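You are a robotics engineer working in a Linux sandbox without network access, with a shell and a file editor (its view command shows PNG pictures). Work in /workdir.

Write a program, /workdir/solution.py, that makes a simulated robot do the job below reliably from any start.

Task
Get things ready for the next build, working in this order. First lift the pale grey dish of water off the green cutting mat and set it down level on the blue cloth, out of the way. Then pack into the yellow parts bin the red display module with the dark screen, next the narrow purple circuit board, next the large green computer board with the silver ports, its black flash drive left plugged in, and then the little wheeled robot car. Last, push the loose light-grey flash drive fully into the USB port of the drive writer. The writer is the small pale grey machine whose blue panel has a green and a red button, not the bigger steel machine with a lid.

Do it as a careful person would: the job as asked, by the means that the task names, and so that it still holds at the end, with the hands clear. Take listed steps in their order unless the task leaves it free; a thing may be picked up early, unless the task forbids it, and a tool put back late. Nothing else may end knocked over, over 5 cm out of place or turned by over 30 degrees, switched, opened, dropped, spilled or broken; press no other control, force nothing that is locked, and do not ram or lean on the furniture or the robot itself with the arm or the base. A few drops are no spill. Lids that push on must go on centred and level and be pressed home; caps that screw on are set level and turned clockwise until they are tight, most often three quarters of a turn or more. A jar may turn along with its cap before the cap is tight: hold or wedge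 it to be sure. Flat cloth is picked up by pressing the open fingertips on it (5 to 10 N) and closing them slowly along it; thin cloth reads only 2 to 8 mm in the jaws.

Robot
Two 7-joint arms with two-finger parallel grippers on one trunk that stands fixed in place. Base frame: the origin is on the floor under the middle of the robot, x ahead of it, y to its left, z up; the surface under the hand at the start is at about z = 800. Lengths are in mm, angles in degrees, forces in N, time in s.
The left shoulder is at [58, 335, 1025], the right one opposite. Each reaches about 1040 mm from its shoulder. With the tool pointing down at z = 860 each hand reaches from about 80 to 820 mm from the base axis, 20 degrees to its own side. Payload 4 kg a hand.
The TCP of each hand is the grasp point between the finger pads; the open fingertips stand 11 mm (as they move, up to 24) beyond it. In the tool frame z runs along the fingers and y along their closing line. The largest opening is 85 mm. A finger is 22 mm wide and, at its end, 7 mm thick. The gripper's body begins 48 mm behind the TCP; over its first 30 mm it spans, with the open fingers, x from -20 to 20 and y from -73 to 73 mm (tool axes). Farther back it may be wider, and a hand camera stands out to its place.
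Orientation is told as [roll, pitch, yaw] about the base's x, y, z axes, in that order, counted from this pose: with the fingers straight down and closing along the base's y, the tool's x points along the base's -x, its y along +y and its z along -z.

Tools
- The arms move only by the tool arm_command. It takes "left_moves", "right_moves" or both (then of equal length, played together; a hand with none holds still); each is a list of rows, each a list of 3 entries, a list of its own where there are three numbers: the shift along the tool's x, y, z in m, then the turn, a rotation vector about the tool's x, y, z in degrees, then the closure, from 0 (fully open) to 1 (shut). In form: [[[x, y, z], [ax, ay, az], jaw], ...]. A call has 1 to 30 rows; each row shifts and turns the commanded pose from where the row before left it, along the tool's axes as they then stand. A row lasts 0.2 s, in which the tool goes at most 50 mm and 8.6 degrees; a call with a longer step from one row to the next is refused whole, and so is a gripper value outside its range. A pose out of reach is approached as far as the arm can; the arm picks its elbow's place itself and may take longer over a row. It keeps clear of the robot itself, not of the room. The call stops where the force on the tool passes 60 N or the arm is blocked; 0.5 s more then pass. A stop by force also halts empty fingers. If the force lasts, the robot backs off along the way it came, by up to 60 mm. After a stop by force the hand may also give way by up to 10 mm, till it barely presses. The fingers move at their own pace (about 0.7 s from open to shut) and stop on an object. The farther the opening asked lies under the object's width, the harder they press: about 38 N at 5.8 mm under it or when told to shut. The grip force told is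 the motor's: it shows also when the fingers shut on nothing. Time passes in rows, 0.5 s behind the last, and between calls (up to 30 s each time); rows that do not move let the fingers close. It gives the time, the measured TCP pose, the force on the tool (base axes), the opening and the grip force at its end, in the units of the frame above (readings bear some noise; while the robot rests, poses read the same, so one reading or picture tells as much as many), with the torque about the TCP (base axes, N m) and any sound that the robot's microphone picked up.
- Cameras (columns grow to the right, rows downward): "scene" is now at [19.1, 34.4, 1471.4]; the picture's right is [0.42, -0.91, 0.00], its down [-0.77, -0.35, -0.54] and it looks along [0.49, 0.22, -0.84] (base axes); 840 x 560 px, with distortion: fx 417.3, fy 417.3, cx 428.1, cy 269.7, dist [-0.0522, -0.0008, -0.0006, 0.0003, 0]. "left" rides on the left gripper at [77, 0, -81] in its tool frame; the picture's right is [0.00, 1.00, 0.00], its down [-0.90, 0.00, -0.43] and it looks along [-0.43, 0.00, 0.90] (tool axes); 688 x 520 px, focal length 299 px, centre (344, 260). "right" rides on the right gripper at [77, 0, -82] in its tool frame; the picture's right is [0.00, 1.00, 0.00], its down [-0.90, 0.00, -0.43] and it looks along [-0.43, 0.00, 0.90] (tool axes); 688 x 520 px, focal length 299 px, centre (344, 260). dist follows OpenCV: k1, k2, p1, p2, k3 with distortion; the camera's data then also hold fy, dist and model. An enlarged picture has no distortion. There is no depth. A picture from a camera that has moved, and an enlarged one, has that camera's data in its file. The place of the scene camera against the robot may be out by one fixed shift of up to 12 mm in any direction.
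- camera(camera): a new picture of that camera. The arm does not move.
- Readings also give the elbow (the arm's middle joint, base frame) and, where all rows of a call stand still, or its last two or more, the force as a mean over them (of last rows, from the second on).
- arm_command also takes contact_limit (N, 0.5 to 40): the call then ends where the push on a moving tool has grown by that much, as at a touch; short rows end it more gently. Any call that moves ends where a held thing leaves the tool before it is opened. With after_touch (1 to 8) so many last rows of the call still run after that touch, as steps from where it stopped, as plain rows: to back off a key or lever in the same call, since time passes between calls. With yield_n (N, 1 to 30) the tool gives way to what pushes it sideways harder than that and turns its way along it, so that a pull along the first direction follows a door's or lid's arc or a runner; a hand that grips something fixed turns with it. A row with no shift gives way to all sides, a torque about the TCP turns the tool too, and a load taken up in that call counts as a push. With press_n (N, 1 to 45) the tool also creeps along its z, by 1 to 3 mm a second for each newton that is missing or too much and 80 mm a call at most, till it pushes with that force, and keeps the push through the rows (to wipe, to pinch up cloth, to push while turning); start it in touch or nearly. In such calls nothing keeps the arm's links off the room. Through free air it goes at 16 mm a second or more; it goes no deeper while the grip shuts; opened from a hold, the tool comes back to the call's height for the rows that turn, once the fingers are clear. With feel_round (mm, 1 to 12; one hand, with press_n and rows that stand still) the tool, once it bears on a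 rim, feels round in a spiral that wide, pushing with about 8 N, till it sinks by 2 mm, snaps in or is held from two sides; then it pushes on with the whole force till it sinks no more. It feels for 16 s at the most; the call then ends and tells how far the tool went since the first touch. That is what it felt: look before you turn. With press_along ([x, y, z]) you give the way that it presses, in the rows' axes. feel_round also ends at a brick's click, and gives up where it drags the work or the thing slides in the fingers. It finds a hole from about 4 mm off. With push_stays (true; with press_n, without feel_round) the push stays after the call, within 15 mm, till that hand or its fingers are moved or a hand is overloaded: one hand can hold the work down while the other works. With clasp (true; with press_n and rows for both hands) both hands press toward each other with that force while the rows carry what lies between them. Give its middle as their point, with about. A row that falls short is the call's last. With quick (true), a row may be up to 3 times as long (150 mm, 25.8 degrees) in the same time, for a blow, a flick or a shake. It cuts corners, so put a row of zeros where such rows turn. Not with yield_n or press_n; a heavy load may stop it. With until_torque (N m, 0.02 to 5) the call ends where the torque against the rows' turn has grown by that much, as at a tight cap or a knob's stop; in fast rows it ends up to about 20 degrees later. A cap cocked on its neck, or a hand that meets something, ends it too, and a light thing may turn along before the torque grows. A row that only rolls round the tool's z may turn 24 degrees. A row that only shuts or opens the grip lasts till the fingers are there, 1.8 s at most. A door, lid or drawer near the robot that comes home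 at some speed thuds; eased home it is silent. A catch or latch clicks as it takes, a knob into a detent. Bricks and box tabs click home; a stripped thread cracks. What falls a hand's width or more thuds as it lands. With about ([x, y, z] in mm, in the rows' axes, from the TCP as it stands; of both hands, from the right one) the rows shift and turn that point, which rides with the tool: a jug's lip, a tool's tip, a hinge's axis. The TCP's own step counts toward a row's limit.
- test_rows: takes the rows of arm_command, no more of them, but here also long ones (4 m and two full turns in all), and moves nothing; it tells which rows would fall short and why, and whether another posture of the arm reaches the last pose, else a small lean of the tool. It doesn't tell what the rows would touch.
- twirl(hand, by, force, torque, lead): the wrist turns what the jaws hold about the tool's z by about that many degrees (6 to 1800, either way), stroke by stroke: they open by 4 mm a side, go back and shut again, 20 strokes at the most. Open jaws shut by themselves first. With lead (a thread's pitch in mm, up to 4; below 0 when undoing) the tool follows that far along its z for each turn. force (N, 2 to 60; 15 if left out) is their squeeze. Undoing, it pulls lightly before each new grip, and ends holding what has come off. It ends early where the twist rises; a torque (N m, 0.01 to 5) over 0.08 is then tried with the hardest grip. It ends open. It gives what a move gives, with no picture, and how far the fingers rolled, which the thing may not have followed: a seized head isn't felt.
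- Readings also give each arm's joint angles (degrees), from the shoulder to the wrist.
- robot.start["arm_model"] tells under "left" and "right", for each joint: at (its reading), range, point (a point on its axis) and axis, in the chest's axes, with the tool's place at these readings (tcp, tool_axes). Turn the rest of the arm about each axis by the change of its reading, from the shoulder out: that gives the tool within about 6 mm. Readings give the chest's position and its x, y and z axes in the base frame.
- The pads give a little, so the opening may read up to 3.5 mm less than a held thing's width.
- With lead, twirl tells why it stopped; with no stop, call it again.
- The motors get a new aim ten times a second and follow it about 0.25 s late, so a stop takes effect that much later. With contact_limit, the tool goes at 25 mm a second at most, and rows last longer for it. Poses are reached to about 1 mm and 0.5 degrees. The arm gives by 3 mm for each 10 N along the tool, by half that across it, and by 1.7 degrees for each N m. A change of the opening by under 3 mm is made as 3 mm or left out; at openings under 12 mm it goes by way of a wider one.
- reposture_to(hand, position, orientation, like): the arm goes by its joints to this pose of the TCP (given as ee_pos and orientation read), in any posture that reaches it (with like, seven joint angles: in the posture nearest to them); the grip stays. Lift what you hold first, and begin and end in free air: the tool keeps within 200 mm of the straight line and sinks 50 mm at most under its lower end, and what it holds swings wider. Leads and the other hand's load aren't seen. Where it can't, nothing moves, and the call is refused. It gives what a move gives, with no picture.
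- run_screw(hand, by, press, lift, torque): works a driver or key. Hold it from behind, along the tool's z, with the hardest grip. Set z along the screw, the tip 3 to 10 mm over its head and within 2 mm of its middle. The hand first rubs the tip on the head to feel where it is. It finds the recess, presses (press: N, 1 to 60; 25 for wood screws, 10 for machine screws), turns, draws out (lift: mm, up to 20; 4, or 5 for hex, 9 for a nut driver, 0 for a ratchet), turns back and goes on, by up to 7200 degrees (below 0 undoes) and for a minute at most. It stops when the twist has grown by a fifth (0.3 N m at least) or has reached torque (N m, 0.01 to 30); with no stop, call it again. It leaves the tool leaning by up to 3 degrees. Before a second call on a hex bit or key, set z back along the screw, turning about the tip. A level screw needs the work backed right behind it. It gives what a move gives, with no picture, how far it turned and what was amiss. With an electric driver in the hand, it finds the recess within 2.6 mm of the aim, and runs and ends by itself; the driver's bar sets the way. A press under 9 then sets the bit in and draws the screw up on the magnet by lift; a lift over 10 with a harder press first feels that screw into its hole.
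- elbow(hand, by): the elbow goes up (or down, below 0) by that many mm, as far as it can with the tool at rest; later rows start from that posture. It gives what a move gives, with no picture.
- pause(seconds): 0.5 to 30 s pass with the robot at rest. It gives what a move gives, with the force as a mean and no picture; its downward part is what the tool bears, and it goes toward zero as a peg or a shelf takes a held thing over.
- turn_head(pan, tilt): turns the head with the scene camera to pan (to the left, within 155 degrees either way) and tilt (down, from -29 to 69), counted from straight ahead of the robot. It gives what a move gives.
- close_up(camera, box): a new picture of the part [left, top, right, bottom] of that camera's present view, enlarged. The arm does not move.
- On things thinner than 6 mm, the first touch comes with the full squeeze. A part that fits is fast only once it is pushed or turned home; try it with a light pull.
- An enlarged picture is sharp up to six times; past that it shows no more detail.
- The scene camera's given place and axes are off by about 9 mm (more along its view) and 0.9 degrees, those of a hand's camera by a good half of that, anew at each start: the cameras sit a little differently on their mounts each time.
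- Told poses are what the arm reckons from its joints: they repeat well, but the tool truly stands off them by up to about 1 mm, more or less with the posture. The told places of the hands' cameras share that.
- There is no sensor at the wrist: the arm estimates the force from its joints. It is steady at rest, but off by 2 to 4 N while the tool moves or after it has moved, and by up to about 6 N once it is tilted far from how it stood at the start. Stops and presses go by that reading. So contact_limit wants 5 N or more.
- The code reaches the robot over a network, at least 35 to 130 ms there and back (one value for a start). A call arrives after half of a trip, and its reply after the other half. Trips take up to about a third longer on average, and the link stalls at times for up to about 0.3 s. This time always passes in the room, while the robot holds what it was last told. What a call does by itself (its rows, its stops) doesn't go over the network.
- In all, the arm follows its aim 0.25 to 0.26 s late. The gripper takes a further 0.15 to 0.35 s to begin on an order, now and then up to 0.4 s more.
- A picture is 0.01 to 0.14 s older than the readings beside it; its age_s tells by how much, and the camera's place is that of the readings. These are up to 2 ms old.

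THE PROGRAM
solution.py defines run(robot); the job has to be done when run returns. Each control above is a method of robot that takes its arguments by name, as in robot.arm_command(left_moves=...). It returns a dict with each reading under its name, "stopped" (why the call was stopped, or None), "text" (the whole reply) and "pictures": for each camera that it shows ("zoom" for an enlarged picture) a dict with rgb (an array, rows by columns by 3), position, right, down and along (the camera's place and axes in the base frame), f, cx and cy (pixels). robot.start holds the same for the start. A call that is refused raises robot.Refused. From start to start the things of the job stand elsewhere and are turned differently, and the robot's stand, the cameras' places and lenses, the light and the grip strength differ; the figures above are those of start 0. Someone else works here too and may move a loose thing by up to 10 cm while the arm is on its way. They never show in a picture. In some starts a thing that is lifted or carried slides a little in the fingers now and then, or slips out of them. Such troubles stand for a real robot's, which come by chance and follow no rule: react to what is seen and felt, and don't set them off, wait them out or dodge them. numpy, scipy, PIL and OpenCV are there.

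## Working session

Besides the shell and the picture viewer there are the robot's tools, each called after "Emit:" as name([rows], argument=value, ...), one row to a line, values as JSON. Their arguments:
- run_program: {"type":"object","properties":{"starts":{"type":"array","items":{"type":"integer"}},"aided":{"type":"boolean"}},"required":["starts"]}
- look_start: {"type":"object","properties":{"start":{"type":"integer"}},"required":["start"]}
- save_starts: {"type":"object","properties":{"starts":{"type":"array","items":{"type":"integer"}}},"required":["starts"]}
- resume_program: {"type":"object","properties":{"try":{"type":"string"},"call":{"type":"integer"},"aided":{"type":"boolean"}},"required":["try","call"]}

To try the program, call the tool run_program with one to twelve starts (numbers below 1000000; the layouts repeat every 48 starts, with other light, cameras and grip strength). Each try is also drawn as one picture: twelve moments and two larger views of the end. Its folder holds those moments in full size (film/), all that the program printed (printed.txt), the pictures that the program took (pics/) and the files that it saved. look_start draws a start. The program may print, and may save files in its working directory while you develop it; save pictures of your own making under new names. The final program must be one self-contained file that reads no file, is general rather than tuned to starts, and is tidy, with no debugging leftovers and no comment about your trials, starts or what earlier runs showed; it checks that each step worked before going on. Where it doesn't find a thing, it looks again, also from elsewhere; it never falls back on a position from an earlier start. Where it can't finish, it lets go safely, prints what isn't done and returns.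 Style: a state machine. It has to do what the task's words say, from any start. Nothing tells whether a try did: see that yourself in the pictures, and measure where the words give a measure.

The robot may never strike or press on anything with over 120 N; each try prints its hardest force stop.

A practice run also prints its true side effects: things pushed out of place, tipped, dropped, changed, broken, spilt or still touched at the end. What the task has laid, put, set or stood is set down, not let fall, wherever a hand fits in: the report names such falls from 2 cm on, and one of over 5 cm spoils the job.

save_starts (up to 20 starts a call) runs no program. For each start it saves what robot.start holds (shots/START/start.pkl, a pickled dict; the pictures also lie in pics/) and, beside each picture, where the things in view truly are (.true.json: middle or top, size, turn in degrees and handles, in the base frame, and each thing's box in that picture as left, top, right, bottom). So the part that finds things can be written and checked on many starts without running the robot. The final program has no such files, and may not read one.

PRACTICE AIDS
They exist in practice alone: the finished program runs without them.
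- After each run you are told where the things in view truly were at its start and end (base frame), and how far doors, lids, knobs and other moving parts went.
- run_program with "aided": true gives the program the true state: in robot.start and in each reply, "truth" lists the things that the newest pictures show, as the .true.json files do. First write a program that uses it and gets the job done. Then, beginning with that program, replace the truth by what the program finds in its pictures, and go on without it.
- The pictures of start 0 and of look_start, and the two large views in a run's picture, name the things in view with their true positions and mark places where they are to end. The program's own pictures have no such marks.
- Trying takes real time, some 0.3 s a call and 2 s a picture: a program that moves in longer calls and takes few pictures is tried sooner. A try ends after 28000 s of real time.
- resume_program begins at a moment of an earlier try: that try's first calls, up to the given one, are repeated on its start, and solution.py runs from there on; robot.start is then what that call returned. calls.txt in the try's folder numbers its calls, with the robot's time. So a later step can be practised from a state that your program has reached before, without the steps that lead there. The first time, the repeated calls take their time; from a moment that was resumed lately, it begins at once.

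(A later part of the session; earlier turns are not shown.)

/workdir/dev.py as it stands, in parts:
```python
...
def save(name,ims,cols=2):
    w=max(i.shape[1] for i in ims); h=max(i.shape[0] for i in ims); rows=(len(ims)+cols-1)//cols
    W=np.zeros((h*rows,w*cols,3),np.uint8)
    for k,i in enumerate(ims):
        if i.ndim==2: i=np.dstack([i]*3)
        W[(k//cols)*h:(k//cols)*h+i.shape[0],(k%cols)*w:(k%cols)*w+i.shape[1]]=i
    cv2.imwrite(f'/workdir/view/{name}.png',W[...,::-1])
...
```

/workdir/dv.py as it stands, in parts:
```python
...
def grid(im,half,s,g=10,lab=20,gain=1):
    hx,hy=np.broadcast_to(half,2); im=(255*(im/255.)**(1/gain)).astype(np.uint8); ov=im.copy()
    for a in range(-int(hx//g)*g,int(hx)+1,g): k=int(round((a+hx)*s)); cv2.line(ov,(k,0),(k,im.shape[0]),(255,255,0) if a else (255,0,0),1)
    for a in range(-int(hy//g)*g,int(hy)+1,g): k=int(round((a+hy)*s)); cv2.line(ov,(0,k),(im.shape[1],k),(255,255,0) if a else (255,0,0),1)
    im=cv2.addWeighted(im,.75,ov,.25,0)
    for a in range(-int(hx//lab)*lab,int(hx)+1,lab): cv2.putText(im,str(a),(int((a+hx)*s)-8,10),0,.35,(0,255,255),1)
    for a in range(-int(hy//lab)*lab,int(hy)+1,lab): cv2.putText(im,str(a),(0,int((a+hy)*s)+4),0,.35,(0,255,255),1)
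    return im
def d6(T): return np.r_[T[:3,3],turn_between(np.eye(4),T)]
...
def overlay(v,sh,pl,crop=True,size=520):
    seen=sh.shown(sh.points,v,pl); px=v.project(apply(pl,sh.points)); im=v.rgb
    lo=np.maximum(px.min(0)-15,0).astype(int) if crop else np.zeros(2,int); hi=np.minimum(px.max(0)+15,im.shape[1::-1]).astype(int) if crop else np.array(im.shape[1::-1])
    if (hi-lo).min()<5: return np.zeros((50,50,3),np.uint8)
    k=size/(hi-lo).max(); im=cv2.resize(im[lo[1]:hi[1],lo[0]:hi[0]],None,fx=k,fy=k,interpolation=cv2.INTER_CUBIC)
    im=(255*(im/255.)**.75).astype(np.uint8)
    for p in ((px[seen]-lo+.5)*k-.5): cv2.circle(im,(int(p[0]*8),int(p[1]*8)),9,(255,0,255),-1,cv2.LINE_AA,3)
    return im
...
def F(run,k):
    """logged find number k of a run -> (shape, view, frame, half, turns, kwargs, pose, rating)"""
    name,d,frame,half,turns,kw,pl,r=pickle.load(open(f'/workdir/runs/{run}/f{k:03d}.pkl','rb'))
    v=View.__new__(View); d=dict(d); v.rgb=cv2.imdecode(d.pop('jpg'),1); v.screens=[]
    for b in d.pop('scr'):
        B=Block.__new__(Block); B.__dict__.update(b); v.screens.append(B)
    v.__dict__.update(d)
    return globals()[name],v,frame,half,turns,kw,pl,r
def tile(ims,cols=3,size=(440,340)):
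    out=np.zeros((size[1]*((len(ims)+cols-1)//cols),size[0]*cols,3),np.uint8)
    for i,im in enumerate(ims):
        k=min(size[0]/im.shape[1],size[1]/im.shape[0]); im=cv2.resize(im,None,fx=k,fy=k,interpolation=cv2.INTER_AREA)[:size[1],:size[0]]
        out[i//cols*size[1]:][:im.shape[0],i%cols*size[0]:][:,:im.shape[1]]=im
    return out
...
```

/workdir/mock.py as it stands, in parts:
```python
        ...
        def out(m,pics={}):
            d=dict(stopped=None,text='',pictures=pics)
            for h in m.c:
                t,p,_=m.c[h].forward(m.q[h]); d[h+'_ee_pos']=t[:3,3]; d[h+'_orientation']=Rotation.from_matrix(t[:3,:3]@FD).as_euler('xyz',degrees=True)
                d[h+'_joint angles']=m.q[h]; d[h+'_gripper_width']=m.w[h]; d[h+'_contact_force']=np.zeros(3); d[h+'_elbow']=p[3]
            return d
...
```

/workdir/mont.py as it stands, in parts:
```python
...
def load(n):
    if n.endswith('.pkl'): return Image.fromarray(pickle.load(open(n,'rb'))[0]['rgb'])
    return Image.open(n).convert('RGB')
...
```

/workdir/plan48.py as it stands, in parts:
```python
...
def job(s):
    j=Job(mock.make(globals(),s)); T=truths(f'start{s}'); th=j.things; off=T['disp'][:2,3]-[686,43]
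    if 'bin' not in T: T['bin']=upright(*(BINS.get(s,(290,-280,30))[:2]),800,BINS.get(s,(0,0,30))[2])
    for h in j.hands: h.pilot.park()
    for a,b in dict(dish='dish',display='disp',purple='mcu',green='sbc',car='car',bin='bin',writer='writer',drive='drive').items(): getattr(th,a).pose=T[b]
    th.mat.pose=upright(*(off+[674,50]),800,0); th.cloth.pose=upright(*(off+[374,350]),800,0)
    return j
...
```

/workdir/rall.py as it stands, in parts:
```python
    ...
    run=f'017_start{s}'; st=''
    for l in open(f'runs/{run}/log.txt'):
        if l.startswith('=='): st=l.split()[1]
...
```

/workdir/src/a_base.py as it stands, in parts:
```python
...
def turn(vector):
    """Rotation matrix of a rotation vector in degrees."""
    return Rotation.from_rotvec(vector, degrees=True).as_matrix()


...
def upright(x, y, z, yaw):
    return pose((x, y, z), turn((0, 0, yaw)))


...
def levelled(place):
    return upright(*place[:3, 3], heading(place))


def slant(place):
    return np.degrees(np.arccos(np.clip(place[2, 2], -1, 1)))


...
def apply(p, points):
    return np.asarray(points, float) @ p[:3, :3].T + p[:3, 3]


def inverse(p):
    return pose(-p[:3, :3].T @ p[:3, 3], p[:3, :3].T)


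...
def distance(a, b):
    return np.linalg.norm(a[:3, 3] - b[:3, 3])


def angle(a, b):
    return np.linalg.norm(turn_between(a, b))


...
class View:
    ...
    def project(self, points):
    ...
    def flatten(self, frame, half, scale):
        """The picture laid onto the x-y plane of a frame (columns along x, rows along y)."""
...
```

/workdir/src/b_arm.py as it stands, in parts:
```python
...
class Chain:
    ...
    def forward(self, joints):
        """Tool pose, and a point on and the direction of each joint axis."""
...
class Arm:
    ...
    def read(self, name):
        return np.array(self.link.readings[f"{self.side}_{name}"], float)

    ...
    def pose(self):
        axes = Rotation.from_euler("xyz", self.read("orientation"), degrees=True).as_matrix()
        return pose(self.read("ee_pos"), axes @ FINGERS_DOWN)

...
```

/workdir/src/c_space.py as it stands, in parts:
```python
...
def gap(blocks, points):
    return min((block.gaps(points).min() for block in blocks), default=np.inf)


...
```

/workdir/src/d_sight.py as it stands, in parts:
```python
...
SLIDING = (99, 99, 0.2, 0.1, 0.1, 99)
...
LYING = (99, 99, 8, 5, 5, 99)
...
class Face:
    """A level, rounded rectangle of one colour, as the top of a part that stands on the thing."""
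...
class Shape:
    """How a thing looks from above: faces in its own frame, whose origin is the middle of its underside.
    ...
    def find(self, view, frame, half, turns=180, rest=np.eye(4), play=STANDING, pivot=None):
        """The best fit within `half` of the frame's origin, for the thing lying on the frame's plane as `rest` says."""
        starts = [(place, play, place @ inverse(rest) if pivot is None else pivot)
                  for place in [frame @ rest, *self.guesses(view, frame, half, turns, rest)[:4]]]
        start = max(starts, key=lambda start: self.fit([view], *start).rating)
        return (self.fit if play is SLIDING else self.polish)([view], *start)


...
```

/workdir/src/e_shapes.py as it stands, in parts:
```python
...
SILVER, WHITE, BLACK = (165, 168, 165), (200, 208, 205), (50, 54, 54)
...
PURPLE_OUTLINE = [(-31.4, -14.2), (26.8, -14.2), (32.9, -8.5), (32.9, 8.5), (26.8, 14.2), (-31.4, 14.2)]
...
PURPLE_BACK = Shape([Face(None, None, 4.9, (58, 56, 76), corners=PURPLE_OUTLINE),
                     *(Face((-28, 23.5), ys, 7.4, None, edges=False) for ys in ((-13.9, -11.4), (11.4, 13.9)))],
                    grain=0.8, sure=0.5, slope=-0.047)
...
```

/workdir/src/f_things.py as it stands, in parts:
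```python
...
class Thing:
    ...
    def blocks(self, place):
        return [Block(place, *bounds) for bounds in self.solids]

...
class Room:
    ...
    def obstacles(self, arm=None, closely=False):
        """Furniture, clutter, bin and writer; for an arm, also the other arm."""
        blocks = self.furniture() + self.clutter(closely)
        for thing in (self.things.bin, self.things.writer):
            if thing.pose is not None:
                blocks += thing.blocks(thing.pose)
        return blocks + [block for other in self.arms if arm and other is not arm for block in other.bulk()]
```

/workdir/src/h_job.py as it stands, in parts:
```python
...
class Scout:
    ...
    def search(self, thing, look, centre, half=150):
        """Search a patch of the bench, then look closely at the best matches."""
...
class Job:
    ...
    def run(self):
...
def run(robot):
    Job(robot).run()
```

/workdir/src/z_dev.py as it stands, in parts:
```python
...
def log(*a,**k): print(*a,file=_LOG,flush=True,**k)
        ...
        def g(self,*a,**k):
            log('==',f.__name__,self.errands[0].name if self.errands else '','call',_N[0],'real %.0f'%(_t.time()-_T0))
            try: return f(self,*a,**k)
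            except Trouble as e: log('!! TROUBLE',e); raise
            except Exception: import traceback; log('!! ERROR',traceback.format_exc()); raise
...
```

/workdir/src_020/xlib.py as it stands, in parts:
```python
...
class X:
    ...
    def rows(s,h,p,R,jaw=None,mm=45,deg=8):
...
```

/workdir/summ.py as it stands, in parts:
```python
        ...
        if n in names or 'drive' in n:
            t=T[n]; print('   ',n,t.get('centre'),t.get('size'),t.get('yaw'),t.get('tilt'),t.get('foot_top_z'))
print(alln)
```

```bash
cd /workdir; cat > hit.py <<'EOF'
exec(open('/workdir/plan48.py').read().split("if __name__")[0])
def moves(run):
    f=open(f'runs/{run}/moves.pkl','rb'); out={}
    while True:
        try: m=pickle.load(f); out[m[0]]=m
        except EOFError: return out
def where(run,calls):
    s=int(run.split('start')[1])%48; j=job(s); off=j.things.mat.pose[:3,3]-[674,50,800]; M=moves(run)
    for c in calls:
        m=M[c]; h=j.hands[m[2]=='right']; q=np.array(m[5]['joint angles']); tool,P,A=h.arm.chain.forward(q); blocks=j.room.obstacles()
        links=np.vstack([np.linspace(P[3],P[5],8),np.linspace(P[5],P[6],4)[1:-1]])
        print(run,c,q.round(),'elbow',(P[3]-off).round(),'j5',(P[4]-off).round(),'wrist',(P[5]-off).round(),'j7',(P[6]-off).round(),'tcp',(tool[:3,3]-off).round(),'gap lamp %.0f'%(gap(blocks[:1],links)-52))
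if __name__=='__main__':
    where('023_start62',[98,100]); where('023_start9',[624,626,628,629,631,633,634])
EOF
python hit.py; grep -l "leant" runs/*/log.txt; grep -h "leant" runs/02[0-2]*/log.txt | head
```

```text
023_start62 98 [26. 54. -4. 49. -9. 68. 56.] elbow [ 420.  238. 1271.] j5 [ 596.  136. 1224.] wrist [ 686.   87. 1199.] j7 [ 693.   46. 1037.] tcp [699.  12. 899.] gap lamp 4
023_start62 100 [ 25.  60.  -5.  36. -10.  82.  55.] elbow [ 444.  231. 1233.] j5 [ 625.  129. 1210.] wrist [ 717.   80. 1198.] j7 [ 701.   40. 1036.] tcp [687.   6. 899.] gap lamp -20
023_start9 624 [  5.  47. -23.  66.   5.  69.  85.] elbow [ 414.  258. 1315.] j5 [ 585.  161. 1247.] wrist [ 673.  114. 1211.] j7 [ 662.   80. 1048.] tcp [653.  52. 909.] gap lamp 12
023_start9 626 [ 11.  49. -19.  58.   7.  80.  78.] elbow [ 423.  225. 1301.] j5 [ 597.  124. 1247.] wrist [ 687.   76. 1218.] j7 [ 662.   63. 1054.] tcp [641.  52. 913.] gap lamp 2
023_start9 628 [ 11.  51. -19.  60.   7.  77.  77.] elbow [ 432.  224. 1290.] j5 [ 603.  125. 1223.] wrist [ 690.   77. 1188.] j7 [ 664.   63. 1024.] tcp [641.  52. 884.] gap lamp 7
023_start9 629 [ 11.  54. -19.  63.   8.  72.  78.] elbow [ 443.  221. 1275.] j5 [ 607.  122. 1192.] wrist [ 691.   74. 1149.] j7 [664.  62. 984.] tcp [642.  52. 844.] gap lamp 34
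023_start9 631 [ 11.  50. -20.  57.   7.  81.  77.] elbow [ 425.  224. 1298.] j5 [ 601.  123. 1245.] wrist [ 691.   75. 1217.] j7 [ 664.   63. 1053.] tcp [641.  52. 913.] gap lamp -1
023_start9 633 [ 13.  52. -20.  53.   7.  88.  77.] elbow [ 434.  210. 1285.] j5 [ 608.  105. 1240.] wrist [ 698.   54. 1216.] j7 [ 657.   46. 1054.] tcp [622.  39. 917.] gap lamp 1
023_start9 634 [ 11.  50. -20.  58.   7.  82.  77.] elbow [ 425.  224. 1298.] j5 [ 600.  124. 1246.] wrist [ 690.   76. 1218.] j7 [ 663.   64. 1053.] tcp [639.  53. 914.] gap lamp -1
runs/023_start5/log.txt
runs/023_start62/log.txt
runs/023_start9/log.txt
runs/023_start95/log.txt
```

```bash
cd /workdir; ls runs/023_start62/film | head -20; python - <<'EOF'
from PIL import Image
import glob
a=sorted(glob.glob('/workdir/runs/023_start62/film/*')); b=sorted(glob.glob('/workdir/runs/023_start9/film/*'))
print(Image.open(a[1]).size)
im=Image.new('RGB',(1260,840))
for i,p in enumerate([a[1],a[-1],b[9],b[-1]]): im.paste(Image.open(p).convert('RGB').resize((630,420)),(630*(i%2),420*(i//2)))
im.save('/workdir/view/f.png')
EOF
```

```text
00_0s.png
01_44s.png
02_98s.png
03_205s.png
04_325s.png
05_503s.png
06_699s.png
07_876s.png
08_1109s.png
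09_1540s.png
10_1920s.png
11_2322s.png
(640, 400)
```

View /workdir/view/f.png

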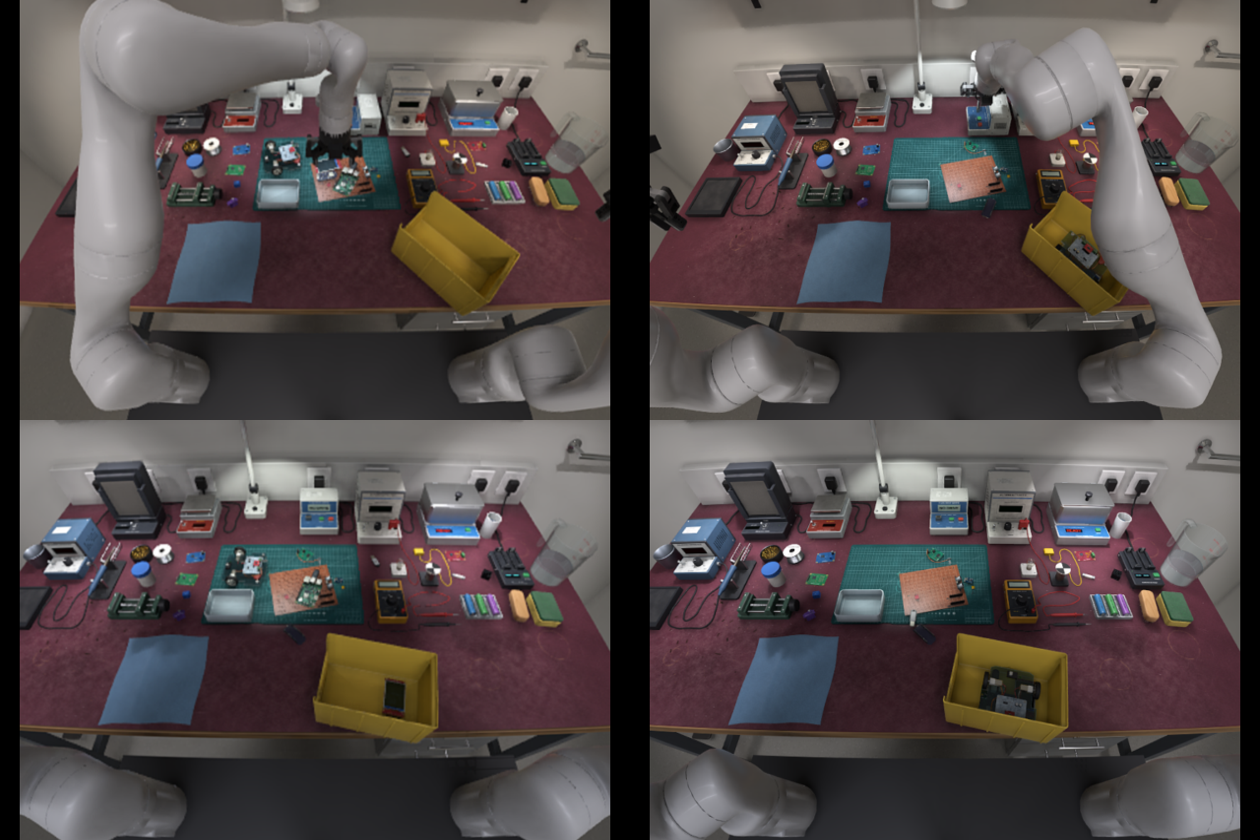

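```bash
cd /workdir; for s in 5 95; do grep -B3 "leant" runs/023_start$s/log.txt | cut -c1-190 | head -12; done; grep "find#.* BIN" runs/023_start5/log.txt | awk '{print $1,$4,$6,$7,$8,$12}' | awk '$3>1.9{k=int($4/8)" "int($5/8); if(k!=p)print; p=k}'
```

```text
   find#656 PORT call 635 r 2.48 830.4 52.7 842.1 0.1 -0.2 -98.5 | rel -0.3 0.7 -0.2 -0.0 -0.0 0.1 0.4s
== align flash drive call 635 real 6082
636 t2056 arm r 9  P 815.0 54.7 906.4 O -0.5 65.1 171.1 F 1.2 0.8 0.1 w 17.3 Q 19 96 -102 58 -14 -88 99 
     > the right upper arm leant on something, up to 7 N
637 t2063 arm l 28  P 669.3 -88.0 1012.3 O -54.9 0.0 109.8 F -0.3 0.5 1.7 w 32.8 Q 38 57 -39 56 88 83 -12 
     > the right upper arm leant on something, up to 6 N
--
   find#658 PORT call 642 r 2.12 831.5 53.5 842.1 0.1 -0.2 -98.6 | rel -1.0 1.0 -0.0 -0.0 0.0 -0.1 0.5s
== insert flash drive call 642 real 6104
643 t2077 arm r 5  P 815.6 54.5 896.9 O -0.7 65.2 170.8 F 0.4 1.0 1.0 w 17.3 Q 19 96 -101 58 -14 -88 98 
     > the right upper arm leant on something, up to 11 N
644 t2081 arm r 13 {'contact_limit': 6} P 817.0 53.2 888.5 O -0.3 65.5 171.0 F 0.9 0.9 1.8 w 17.3 Q 19 97 -101 58 -13 -87 97 
   find#231 CAR call 320 r 2.08 648.2 174.7 809.6 -6.7 14.0 -66.9 | rel -6.7 -11.6 5.6 -12.5 7.8 -2.4 5.9s
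== approach robot car call 320 real 2702
321 t851 arm l 4  P 669.3 157.7 907.0 O 12.5 -1.4 113.4 F 1.3 0.5 -0.3 w 78.0 Q  
     > the left wrist leant on something, up to 11 N
find#2 4 2.42 297.2 -226.7 -5.9
find#4 37 2.05 292.2 -200.4 -6.0
find#5 38 2.19 289.2 -199.9 -5.9
find#24 56 2.04 292.1 -200.4 -6.0
find#25 57 2.20 289.2 -199.9 -5.9
find#32 79 2.08 292.1 -200.4 -6.0
find#34 83 2.46 289.5 -199.2 -6.0
find#214 187 2.07 292.1 -200.4 -6.0
find#215 188 2.20 289.2 -199.9 -5.9
find#394 293 2.07 292.1 -200.4 -6.0
find#395 294 2.20 289.1 -199.9 -5.9
find#572 397 2.06 292.1 -200.4 -6.0
find#573 398 2.20 289.2 -199.9 -5.9
find#579 418 2.07 292.1 -200.4 -6.0
find#581 422 2.46 289.6 -199.6 -5.9
find#595 451 2.05 292.1 -200.4 -6.0
find#596 452 2.18 289.2 -199.9 -5.9
find#600 468 2.05 292.1 -200.4 -6.0
find#601 469 2.18 289.2 -199.9 -5.9
find#608 492 2.06 292.1 -200.4 -6.0
find#609 493 2.17 289.1 -199.9 -5.9
find#626 530 1.98 292.1 -200.4 -6.0
find#627 531 2.09 289.1 -199.9 -5.9
find#632 552 1.97 292.1 -200.4 -6.0
find#633 553 2.10 289.2 -199.9 -5.9
```

```bash
cd /workdir; Q=1 W=150 ./lg 023_start5 'SEEK -> robot car' 140 | grep -v "find#\|TRUTH\|fresh" | sed -n 14,100p | grep -v " [lr] 4 P" | cut -c1-140 | tail -52
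```

```text
599 t1946 r 15 P 502.7 -25.8 976.5 O 68.9 40.6 -30.5 F 0.0 0.2 0.5 w 22.0 Q 6 38 4 124 -104 71 -152 
 > heard: thud
## FORCED DROP flash drive 15 18 500.1 1.0 979.0 83.8 33.1 -36.9
!! TROUBLE forced drop
== recover flash drive call 601
603 t1958 r 30 P 318.0 -470.9 1062.0 O -11.7 -1.9 161.5 F -1.1 2.1 -0.4 w 32.8 Q -24 2 16 103 -11 82 24 
604 t1960 r 5 P 268.4 -539.4 1090.0 O -0.1 0.1 179.9 F -0.5 0.0 0.0 w 32.8 Q -26 -3 19 101 1 82 44 
== seek flash drive call 606
 changes [([482.0, -62.0], 30), ([648.0, -277.0], 30)] hint [500. 1.]
 SEEK -> flash drive DRIVE 482.0 -61.3 804.0 0.0 -0.0 -93.9
== plan flash drive call 610
== approach flash drive call 611
612 t1989 l 19 P 481.3 -74.8 898.5 O 0.0 0.2 -94.0 F 0.1 0.4 1.3 w 32.8 Q 43 44 -1 68 1 68 -131 
== grasp flash drive call 613
614 t1992 l 5 P 480.4 -71.9 871.9 O 0.0 -0.3 -94.0 F 2.0 -0.3 3.5 w 32.8 Q 43 45 -2 71 1 64 -130 
615 t1996 l 20 CL P 480.5 -72.1 829.8 O 0.3 0.0 -94.3 F -0.4 0.6 2.9 w 32.8 Q 42 48 -2 74 2 58 -131 TOUCH 18
618 t2002 l 13 P 480.5 -72.2 900.2 O 0.2 0.0 -94.3 F 0.7 -0.2 0.2 w 16.7 Q 43 44 -2 69 1 67 -130 
== dispatch flash drive call 618
== hand_over flash drive call 618
620 t2011 l 30 P 431.8 77.9 975.2 O -77.2 43.9 18.1 F 1.7 -2.1 4.3 w 16.7 Q -11 42 -2 130 -89 79 -143 
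621 t2013 l 5 P 504.9 26.2 974.9 O -77.2 43.8 18.0 F 1.9 1.7 4.0 w 16.7 Q -4 45 -6 116 -95 75 -153 
622 t2017 r 16 P 528.7 -89.9 1049.4 O -55.0 -0.1 -172.2 F -0.7 -0.5 -0.5 w 32.8 Q -4 33 -5 86 -53 79 27 
624 t2025 r 30 P 512.1 -129.1 1139.2 O 76.0 46.6 -30.7 F -0.5 0.7 0.8 w 32.8 Q -62 66 -99 116 -0 16 109 
625 t2027 r 8 P 474.9 -87.0 1004.7 O 78.4 43.9 -16.6 F 0.2 1.1 0.4 w 32.8 Q -54 85 -87 119 9 17 125 
626 t2029 r 7 P 481.9 -41.9 998.6 O 78.4 43.9 -16.6 F 0.3 -0.1 -1.0 w 32.8 Q -47 84 -86 119 10 10 124 
627 t2032 r 14 CL P 485.2 -18.1 994.8 O 78.2 44.4 -16.8 F -1.6 0.1 0.8 w 32.8 Q -43 84 -85 118 10 7 123 
630 t2038 l 10 P 491.8 109.4 988.4 O -77.2 43.8 18.0 F 2.3 -1.1 3.3 w 32.8 Q -13 43 -2 118 -84 81 -154 
631 t2045 l 30 P 308.8 485.7 1059.3 O 9.9 -4.0 -160.8 F 3.1 1.2 2.2 w 32.8 Q -41 4 -0 102 -8 82 22 
632 t2047 l 5 P 270.5 540.6 1088.0 O 0.2 0.1 179.8 F 0.1 -0.7 2.5 w 32.8 Q -44 -2 2 100 -0 81 46 
== dispatch flash drive call 632
== aim flash drive call 632
633 t2052 r 21 P 744.8 67.4 922.5 O -0.3 65.1 171.3 F 0.2 0.5 1.9 w 17.3 Q 20 95 -102 70 -15 -100 96 
== align flash drive call 635
636 t2056 r 9 P 815.0 54.7 906.4 O -0.5 65.1 171.1 F 1.2 0.8 0.1 w 17.3 Q 19 96 -102 58 -14 -88 99 
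 > the right upper leant on something, up to 7 N
637 t2063 l 28 P 669.3 -88.0 1012.3 O -54.9 0.0 109.8 F -0.3 0.5 1.7 w 32.8 Q 38 57 -39 56 88 83 -12 
 > the right upper leant on something, up to 6 N
== align flash drive call 638
639 t2065 r 3 P 814.5 55.1 907.6 O 0.3 63.2 171.8 F 0.8 1.9 0.8 w 17.3 Q 
640 t2073 l 30 P 647.7 193.1 1141.9 O 40.0 0.2 -110.1 F 0.5 0.3 4.3 w 32.8 Q -23 18 -45 86 16 41 -94 
641 t2075 l 5 P 710.7 178.8 1060.4 O 40.0 0.2 -110.1 F 0.7 -0.9 2.0 w 32.8 Q -12 29 -36 85 24 32 -99 
== insert flash drive call 642
643 t2077 r 5 P 815.6 54.5 896.9 O -0.7 65.2 170.8 F 0.4 1.0 1.0 w 17.3 Q 19 96 -101 58 -14 -88 98 
 > the right upper leant on something, up to 11 N
644 t2081 r 13 CL P 817.0 53.2 888.5 O -0.3 65.5 171.0 F 0.9 0.9 1.8 w 17.3 Q 19 97 -101 58 -13 -87 97 
 > the right upper leant on something, up to 36 N | hardest press of base, trunk or arm so far: 36 N
645 t2093 r 4 {'press_n': 12, , 'feel_round': 5} P 813.1 56.6 875.7 O 2.5 65.8 174.1 F 2.4 0.6 2.0 w 17.3 Q STOP row 4 (right hand): it sank
 > the right tool went since the first touch: [-3.7, 3.7, -12.7] | the right upper leant on something, up to 35 N | hardest press of base, t
646 t2095 r 8 {'press_n': 16, } P 813.8 56.4 873.8 O 2.1 66.8 173.6 F -1.5 -1.9 15.7 w 17.3 Q 19 97 -96 58 -14 -86 94 
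 > heard: snap | hardest press of base, trunk or so far: 36 N
 > hardest press of base, trunk or so far: 36 N
648 t2101 l 17 P 269.6 539.8 1089.6 O 0.2 0.0 -179.6 F 1.9 -0.2 2.8 w 32.8 Q -121 23 -103 99 22 87 16 
```

```bash
cd /workdir; ./lg 023_start6 'TROUBLE arm_command was refused' 400 | grep "find#.*PURPLE" | head -40 | awk '{print $1,$2,$4,$5,$6,$7,$8,$9,$10}' | paste - - | cut -c1-150; echo; ./lg 023_start19 'FORCED DROP purple' 60 | grep "find#.*PURPLE\|changes" | head -12| cut -c1-100
```

```text
find#99 PURPLE_BOARD 0.46 458.9 -37.1 804.0 -0.0 -0.0 -62.6	find#100 PURPLE_BACK 0.80 465.0 -36.5 804.0 0.0 -0.0 -64.5
find#101 PURPLE_BACK 0.88 464.7 -36.9 804.0 -0.0 -0.0 -62.9	find#102 PURPLE_BOARD 0.60 557.9 30.8 804.0 -0.0 -0.0 89.4
find#103 PURPLE_BOARD 0.65 538.0 49.6 804.0 -0.0 -0.0 88.7	find#104 PURPLE_BACK 0.56 561.9 19.4 804.0 0.0 0.0 -168.4
find#105 PURPLE_BACK 0.62 550.6 17.1 804.0 0.0 -0.0 11.0	find#106 PURPLE_BOARD 0.70 528.9 49.6 804.0 0.0 -0.0 89.3
find#107 PURPLE_BOARD 0.72 528.6 49.6 804.0 -0.0 -0.0 90.0	find#108 PURPLE_BACK 0.87 465.8 -37.5 804.0 -0.0 0.0 115.9
find#109 PURPLE_BACK 1.00 465.1 -37.8 804.0 -0.0 0.0 114.2	find#110 PURPLE_BOARD 0.50 466.2 -38.0 803.0 -0.1 2.5 -65.1
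find#111 PURPLE_BACK 1.01 464.6 -38.2 800.7 -0.0 0.3 -64.7	find#112 PURPLE_BOARD 0.35 461.9 -36.7 826.9 -0.4 -0.4 -64.7
find#113 PURPLE_BACK 0.60 475.1 -28.2 819.9 0.4 0.0 -168.7	find#114 PURPLE_BOARD 0.55 468.9 -36.6 808.2 23.9 -15.1 -63.5
find#115 PURPLE_BACK 1.08 463.7 -39.9 803.3 14.5 24.6 112.1	find#116 PURPLE_BOARD 0.54 461.0 -40.2 810.5 -25.5 15.4 -63.5
find#117 PURPLE_BACK 1.13 466.9 -38.1 807.1 -17.1 -24.4 114.5	find#118 PURPLE_BOARD 0.45 465.4 -35.4 814.1 9.4 18.0 -64.9
find#119 PURPLE_BACK 0.91 464.9 -37.7 817.5 8.3 14.6 -65.3	find#120 PURPLE_BOARD 0.42 468.5 -41.3 816.1 -11.4 -17.0 -63.3
find#121 PURPLE_BACK 0.86 465.5 -38.8 815.1 -10.4 -17.1 -63.3	find#122 PURPLE_BOARD 0.37 468.9 -40.2 832.9 0.5 1.2 -64.7
find#123 PURPLE_BACK 0.51 463.7 -35.1 841.2 0.2 0.0 -64.6	find#124 PURPLE_BOARD 0.50 462.5 -39.5 803.6 38.2 56.8 104.6
find#125 PURPLE_BACK 1.02 472.3 -34.5 812.5 48.9 -31.4 -61.9	find#126 PURPLE_BOARD 0.37 461.3 -38.2 817.8 -51.8 30.0 -59.8
find#127 PURPLE_BACK 1.18 473.0 -35.3 806.8 -35.9 -55.2 107.6	find#128 PURPLE_BOARD 0.47 467.6 -39.1 825.0 23.3 40.8 -62.4
find#129 PURPLE_BACK 0.68 470.4 -21.7 825.3 68.6 -0.5 -166.2	find#130 PURPLE_BOARD 0.38 472.3 -48.5 824.9 -25.5 -39.5 -59.3
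find#131 PURPLE_BACK 0.64 484.2 -44.4 825.8 4.7 -45.0 10.5	find#134 PURPLE_BOARD 0.44 466.2 -37.3 797.8 9.1 -7.6 -64.5
find#135 PURPLE_BACK 0.84 464.7 -37.6 806.7 0.2 -0.2 -64.8	find#136 PURPLE_BOARD 0.38 468.2 -38.5 822.4 -0.3 1.5 -64.9
find#137 PURPLE_BACK 0.60 475.8 -28.0 821.1 0.2 -0.1 -168.8	find#138 PURPLE_BOARD 0.52 469.1 -36.6 807.9 22.3 -14.2 -63.8
find#139 PURPLE_BACK 1.02 463.8 -39.2 809.6 16.6 26.1 111.9	find#140 PURPLE_BOARD 0.52 461.6 -40.6 804.2 -24.6 15.0 -63.6

 changes [([428.0, -96.0], 30), ([592.0, 98.0], 35)] hint [ 415. -192.]
 find#55 PURPLE_BOARD r 0.27 424.2 -100.1 804.0 0.0 -0.0 -74.6 | rel -4.3 -4.4 0.0 0.0 -0.0 -74.6
 find#56 PURPLE_BACK r 0.74 429.4 -100.5 804.0 -0.0 -0.0 -73.1 | rel 0.9 -4.9 0.0 -0.0 -0.0 -73.1
 find#57 PURPLE_BACK r 0.71 429.3 -100.5 804.0 0.0 -0.0 -73.1 | rel 0.0 -0.1 -0.0 0.0 -0.0 -0.0
 find#58 PURPLE_BOARD r 0.64 574.4 72.3 804.0 -0.0 0.0 -26.9 | rel -17.8 -25.8 -0.0 -0.0 0.0 -26.9
 find#59 PURPLE_BOARD r 0.65 574.4 72.3 804.0 -0.0 0.0 -26.8 | rel -0.0 0.0 -0.0 -0.0 0.0 0.1
 find#60 PURPLE_BACK r 0.50 574.7 74.8 804.0 0.0 0.0 152.0 | rel -17.5 -23.3 -0.0 0.0 0.0 152.0
 find#61 PURPLE_BACK r 0.53 545.9 66.5 804.0 -0.0 -0.0 60.2 | rel 21.6 20.8 0.0 -0.0 -0.0 -91.8
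 find#62 PURPLE_BOARD r 0.48 564.8 -199.7 804.0 0.0 -0.0 -89.6 | rel 149.4 -7.7 0.0 0.0 -0.0 -89.6
 find#63 PURPLE_BACK r 1.13 551.6 -183.8 804.0 -0.0 -0.0 -0.7 | rel 136.3 8.2 0.0 -0.0 -0.0 -0.7
 find#64 PURPLE_BACK r 1.10 551.8 -183.7 804.0 -0.0 -0.0 -0.7 | rel 0.2 0.1 0.0 -0.0 -0.0 0.0
 find#65 PURPLE_BACK r 0.42 525.6 -179.2 804.6 -0.6 1.0 7.7 | rel -26.3 4.1 0.6 -0.6 1.0 8.3
```

```bash
cd /workdir; grep -c . /dev/null; for s in 9 18 62 35 47 34 57 11 95; do echo -n "$s: "; grep "TRUTH micro" runs/023_start$s/log.txt | sed "s/.*centre': //; s/'//g; s/foot_top_z/z/" | uniq | tr '\n' ' ' | cut -c1-200; echo; done; python - <<'EOF'
from dv import *
ims=[]
for run,k in (('023_start6',111),('023_start6',109),('023_start19',57),('023_start19',64),('023_start6',135),('023_start6',127)):
    sh,v,_,_,_,_,pl,r=F(run,k)
    if k in(111,135):
        im=v.flatten(levelled(pl)@pose((0,0,5)),(48,32),4.5)[0]; im=(255*(im/255.)**.55).astype(np.uint8)
    else: im=overlay(v,sh,pl,True,440)
    ims.append(im)
save('f',[tile(ims,3,(440,330))],1)
EOF
```

```text
0
9: [442.0, 64.0, 806.0], yaw: -133.0, tilt: 177, z: [797.0, 815.0]} 

18: [470.0, -197.0, 806.0], yaw: 72.0, tilt: 177, z: [797.0, 815.0]} 

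62: [480.0, -113.0, 808.0], yaw: -12.0, tilt: 179, z: [800.0, 816.0]} 

35: [634.0, 47.0, 814.0], yaw: -80.0, tilt: 0, z: [807.0, 821.0]} 

47: [588.0, 48.0, 814.0], yaw: -81.0, tilt: 0, z: [807.0, 821.0]} [475.0, -16.0, 808.0], yaw: 154.0, tilt: 174, z: [797.0, 818.0]} 

34: [639.0, 0.0, 814.0], yaw: -75.0, tilt: 0, z: [807.0, 821.0]} 

57: [580.0, 96.0, 816.0], yaw: -84.0, tilt: 3, z: [806.0, 825.0]} 

11: [640.0, 48.0, 814.0], yaw: -77.0, tilt: 0, z: [807.0, 821.0]} 

95: [592.0, 48.0, 814.0], yaw: -79.0, tilt: 0, z: [807.0, 821.0]} [360.0, -65.0, 811.0], yaw: -4.0, tilt: 0, z: [804.0, 819.0]} 
```

View /workdir/view/f.png

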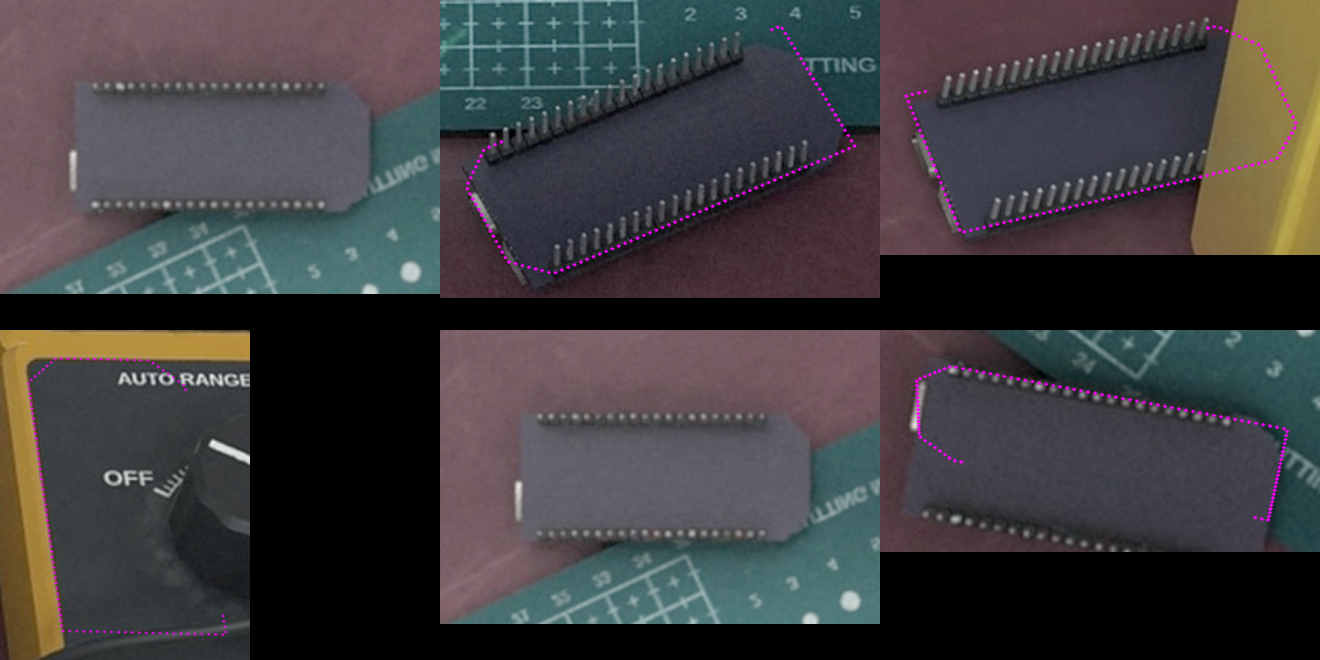

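```bash
cd /workdir; cat > pb.py <<'EOF'
"""all logged views that show the purple board on its back, with its true pose"""
from dv import *
import re,os,hashlib
def collect():
    out=[]
    for run in ('022_start1','023_start6','023_start9','023_start18','023_start19','023_start62','023_start47'):
        L=open(f'runs/{run}/log.txt').read().split('\n'); seen=set(); pend=[]; n=0
        for l in L:
            m=re.search(r'find#(\d+) PURPLE_BACK call (\d+)',l)
            if m and m.group(2) not in seen: seen.add(m.group(2)); pend.append(int(m.group(1)))
            if '== grasp' in l or '== drag' in l: pend=[]
            if 'TRUTH micro' in l:
                t=eval(l[l.index('{'):])
                if t['tilt']>170:
                    T=upright(*t['centre'][:2],t['foot_top_z'][0]+(3 if t['centre'][2]<807 else 1),t['yaw'])
                    for k in pend:
                        v=F(run,k)[1]; px=v.project(apply(T,PURPLE_BACK.points))
                        if (px>0).all() and (px<v.rgb.shape[1::-1]).all():
                            key=tuple((v.pose[:3,3]/15).round())+(round(v.focal[0]/300),)
                            if (run,key) not in [(o[0],o[3]) for o in out]: out.append((run,k,T,key))
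                pend=[]
    return out
if __name__=='__main__':
    C=collect(); pickle.dump(C,open('pb.pkl','wb'))
    for run,k,T,key in C: v=F(run,k)[1]; print(run,k,'head' if v.pose[2,3]>1400 else 'hand','%.1f px/mm'%(v.focal[0]/distance(v.pose,T)),end=' | ')
EOF
python pb.py
```

```text
022_start1 66 head 3.0 px/mm | 023_start6 100 head 3.2 px/mm | 023_start6 108 head 1.8 px/mm | 023_start6 111 hand 2.4 px/mm | 023_start6 135 hand 2.4 px/mm | 023_start6 165 hand 3.6 px/mm | 023_start6 205 head 1.7 px/mm | 023_start9 63 head 3.2 px/mm | 023_start9 75 head 1.4 px/mm | 023_start9 78 hand 2.4 px/mm | 023_start9 100 hand 2.5 px/mm | 023_start9 166 hand 1.6 px/mm | 023_start9 259 hand 0.8 px/mm | 023_start18 79 head 1.5 px/mm | 023_start18 104 hand 1.8 px/mm | 023_start18 156 head 1.8 px/mm | 023_start18 203 hand 2.0 px/mm | 023_start18 252 hand 1.0 px/mm | 023_start18 266 head 1.2 px/mm | 023_start18 270 hand 0.9 px/mm | 023_start18 274 hand 1.0 px/mm | 023_start18 277 hand 0.8 px/mm | 023_start19 56 head 3.4 px/mm | 023_start19 63 head 1.6 px/mm | 023_start19 132 head 1.8 px/mm | 023_start62 184 head 2.8 px/mm | 023_start62 199 head 1.6 px/mm | 023_start62 254 head 1.8 px/mm | 023_start47 78 head 3.7 px/mm | 023_start47 85 head 1.6 px/mm | 023_start47 88 hand 2.2 px/mm | 
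```

```bash
cd /workdir; python - <<'EOF'
from dv import *
C={(r,k):T for r,k,T,_ in pickle.load(open('pb.pkl','rb'))}
ims=[]
for run,k in (('023_start6',165),('023_start47',78),('022_start1',66),('023_start9',63)):
    v=F(run,k)[1]; f=PURPLE_BACK.find(v,C[run,k],6,turns=6,play=(99,99,3,3,3,99)); pl=f.pose
    im=v.flatten(pl@pose((0,0,5),turn((0,2.7,0))),(40,25),8.2)[0]; im=(255*(im/255.)**.55).astype(np.uint8)
    ims.append(grid(im,(40,25),8.2,10,10)); print(run,k,f.rating,d6(pl),apply(inverse(pl),v.pose[:3,3]))
save('f',[tile(ims,2,(660,412))],1)
EOF
```

```text
023_start6 165 0.935046537274756 [464.73 -37.71 799.75  -0.53  -1.03 -64.98] [ 44.69  -2.97 209.8 ]
023_start47 78 0.9801999096062782 [478.82 -14.8  798.41  -5.14  -1.15 157.51] [362.58 136.92 691.8 ]
022_start1 66 1.0577553525958818 [ 491.98    5.    799.29   -1.53   -0.52 -118.13] [ 239.16 -403.22  666.98]
023_start9 63 1.068893800842532 [ 441.63   64.47  800.12    0.34    0.08 -133.1 ] [ 324.74 -256.38  655.05]
```

View /workdir/view/f.png

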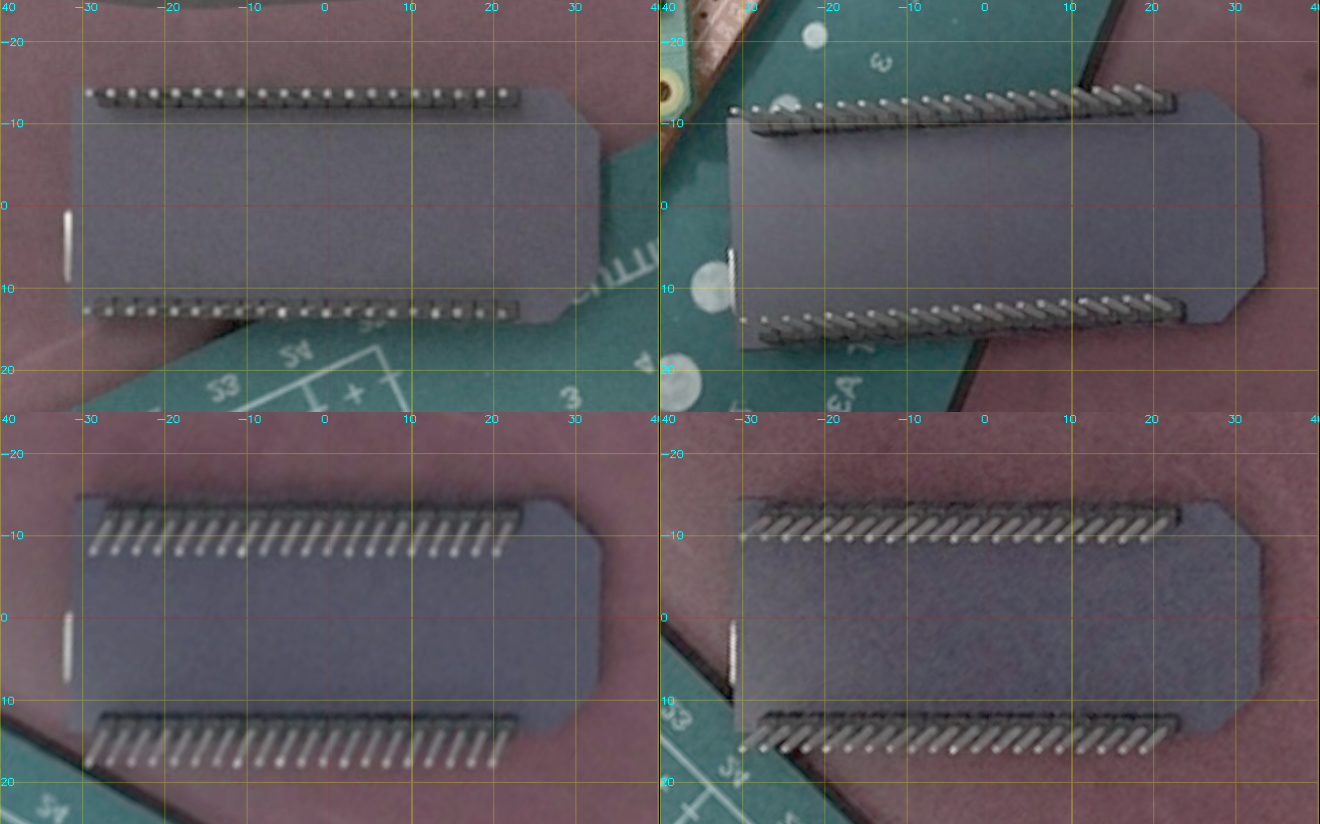

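```bash
cd /workdir; cat > pb2.py <<'EOF'
from dv import *
C=pickle.load(open('pb.pkl','rb'))
board=Face(None,None,4.9,(58,56,76),corners=PURPLE_OUTLINE); YS=((-13.9,-11.4),(11.4,13.9))
usb=Face((-32.7,-25),(1.2,9.6),2.5,SILVER)
strips=lambda e,c:[Face((-27.5,23.5),ys,7.4,c,edges=e) for ys in YS]
pins=lambda ds,z0=8:[[(x+d,y,z0),(x+d,y,13)] for x in -26.2+2.55*np.arange(20) for y in (-12.7,12.7) for d in ds]
feet=[[(-27.5,y,4.9),(23.5,y,4.9)] for y in (-11.4,11.4)]
VAR=dict(old=PURPLE_BACK,
 strip=Shape([usb,board,*strips(True,(60,59,60))],0.8,0.4,-0.047),
 feet=Shape([usb,board,*strips(False,(60,59,60))],0.8,0.4,-0.047,feet),
 pin1=Shape([usb,board,*strips(False,(60,59,60))],0.8,0.4,-0.047,feet+pins((0,),9.5)),
 pin2=Shape([usb,board,*strips(False,(60,59,60))],0.8,0.4,-0.047,feet+pins((-.5,.5),10.5)))
for name in sys.argv[1:]:
    S=VAR[name]; rows=[]
    for run,k,T,_ in C:
        v=F(run,k)[1]; head=v.pose[2,3]>1400; res=v.focal[0]/distance(v.pose,T)
        if res<1.3: continue
        fr=upright(*T[:2,3]+[4,-3],804 if head else 803,0)
        f=S.find(v,fr,25,play=SLIDING if head else LYING); d=d6(inverse(T)@f.pose)
        bad=0
        if not head:
            for lie in ((25,0),(-25,0),(55,0),(-55,0),(0,20),(0,-20)):
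                L=pose(axes=turn((*lie,0))); g=S.find(v,upright(*T[:2,3],802+14*abs(np.sin(np.radians(lie[0])))+33*abs(np.sin(np.radians(lie[1]))),0),15,rest=L,play=LYING)
                if slant(g.pose)>12: bad=max(bad,g.rating)
        rows.append('%s%.2f%s%s'%('' if head else 'h',f.rating,'' if np.abs(d[:2]).max()<(7 if head else 2.5) and angle(T,f.pose)<7 else ('F' if angle(T,f.pose)>170 else 'X'),'/%.2f'%bad if bad else ''))
    neg=[]
    for run,k in (('023_start19',64),('023_start19',63),('023_start6',104),('023_start19',65),('023_start9',2+63)):
        _,v,fr,half,*_=F(run,k); neg.append('%.2f'%S.find(v,levelled(fr),half,play=SLIDING).rating)
    print(name,*rows,'| neg',*neg,flush=True)
EOF
(timeout 500 python pb2.py old feet pin2 > /tmp/a.txt 2>&1 & timeout 500 python pb2.py strip pin1 > /tmp/b.txt 2>&1; wait); cat /tmp/a.txt /tmp/b.txt
```

```text
old 0.79 0.92 0.89F h0.76/1.17 h0.79/1.08 h0.93/0.97 0.87F 0.84 0.91 h0.85/1.05 h0.84/0.88 h0.96/0.94 0.01X h0.70/0.72 0.04X h0.45/0.62 0.73 0.64 0.44 0.77F 0.88F 0.69F 0.81 0.95 h0.92/1.25 | neg 1.09 1.14 0.57 1.23 0.43
feet 1.12 1.12F 1.09F h1.21/1.25 h1.19/1.22 h1.13/1.19 1.15 1.10 1.24 h1.08/1.24 h1.11/1.01 h1.15/1.22 0.09X h0.64F/0.88 0.17X h0.94/0.74 0.93 0.89 0.94 0.70F 1.08F 1.08F 0.72F 1.25 h0.93X/1.49 | neg 1.12 1.15 0.72 1.19 0.71
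pin2 1.28 0.70 0.96F h0.46X/1.31 h1.57/1.26 h1.48X/0.83 1.12 1.44 1.42 h0.33X/1.22 h1.44/1.23 h1.13F/1.02 0.14X h0.98F/0.92 0.13X h1.05/0.85 0.49X 0.65X 0.62X 1.22F 1.39F 1.30F 1.15 1.08 h1.58/1.50 | neg 0.68 0.81 0.54 0.50 0.67
strip 0.96 0.88 0.97 h1.05/1.20 h1.03/1.10 h0.95X/1.07 1.02 1.02 1.23 h1.01/1.00 h0.97/0.99 h1.15/1.06 0.13X h0.71/0.74 0.15X h0.79/0.68 0.83 0.84 0.86 0.87F 0.97F 0.97F 0.90 1.12 h1.53/1.34 | neg 0.71 0.83 0.55 0.94 0.57
pin1 1.31 1.06 1.13 h1.57/1.38 h1.67/1.30 h1.59X/1.22 1.26 1.27 1.52 h1.48/1.22 h1.32/1.19 h1.47/1.04 0.12X h0.90F/0.92 0.09X h0.99/0.83 0.62X 0.65X 0.57X 1.23F 1.31F 1.06F 0.97 1.22 h1.60/1.31 | neg 0.70 0.72 0.63 0.45 0.66
```

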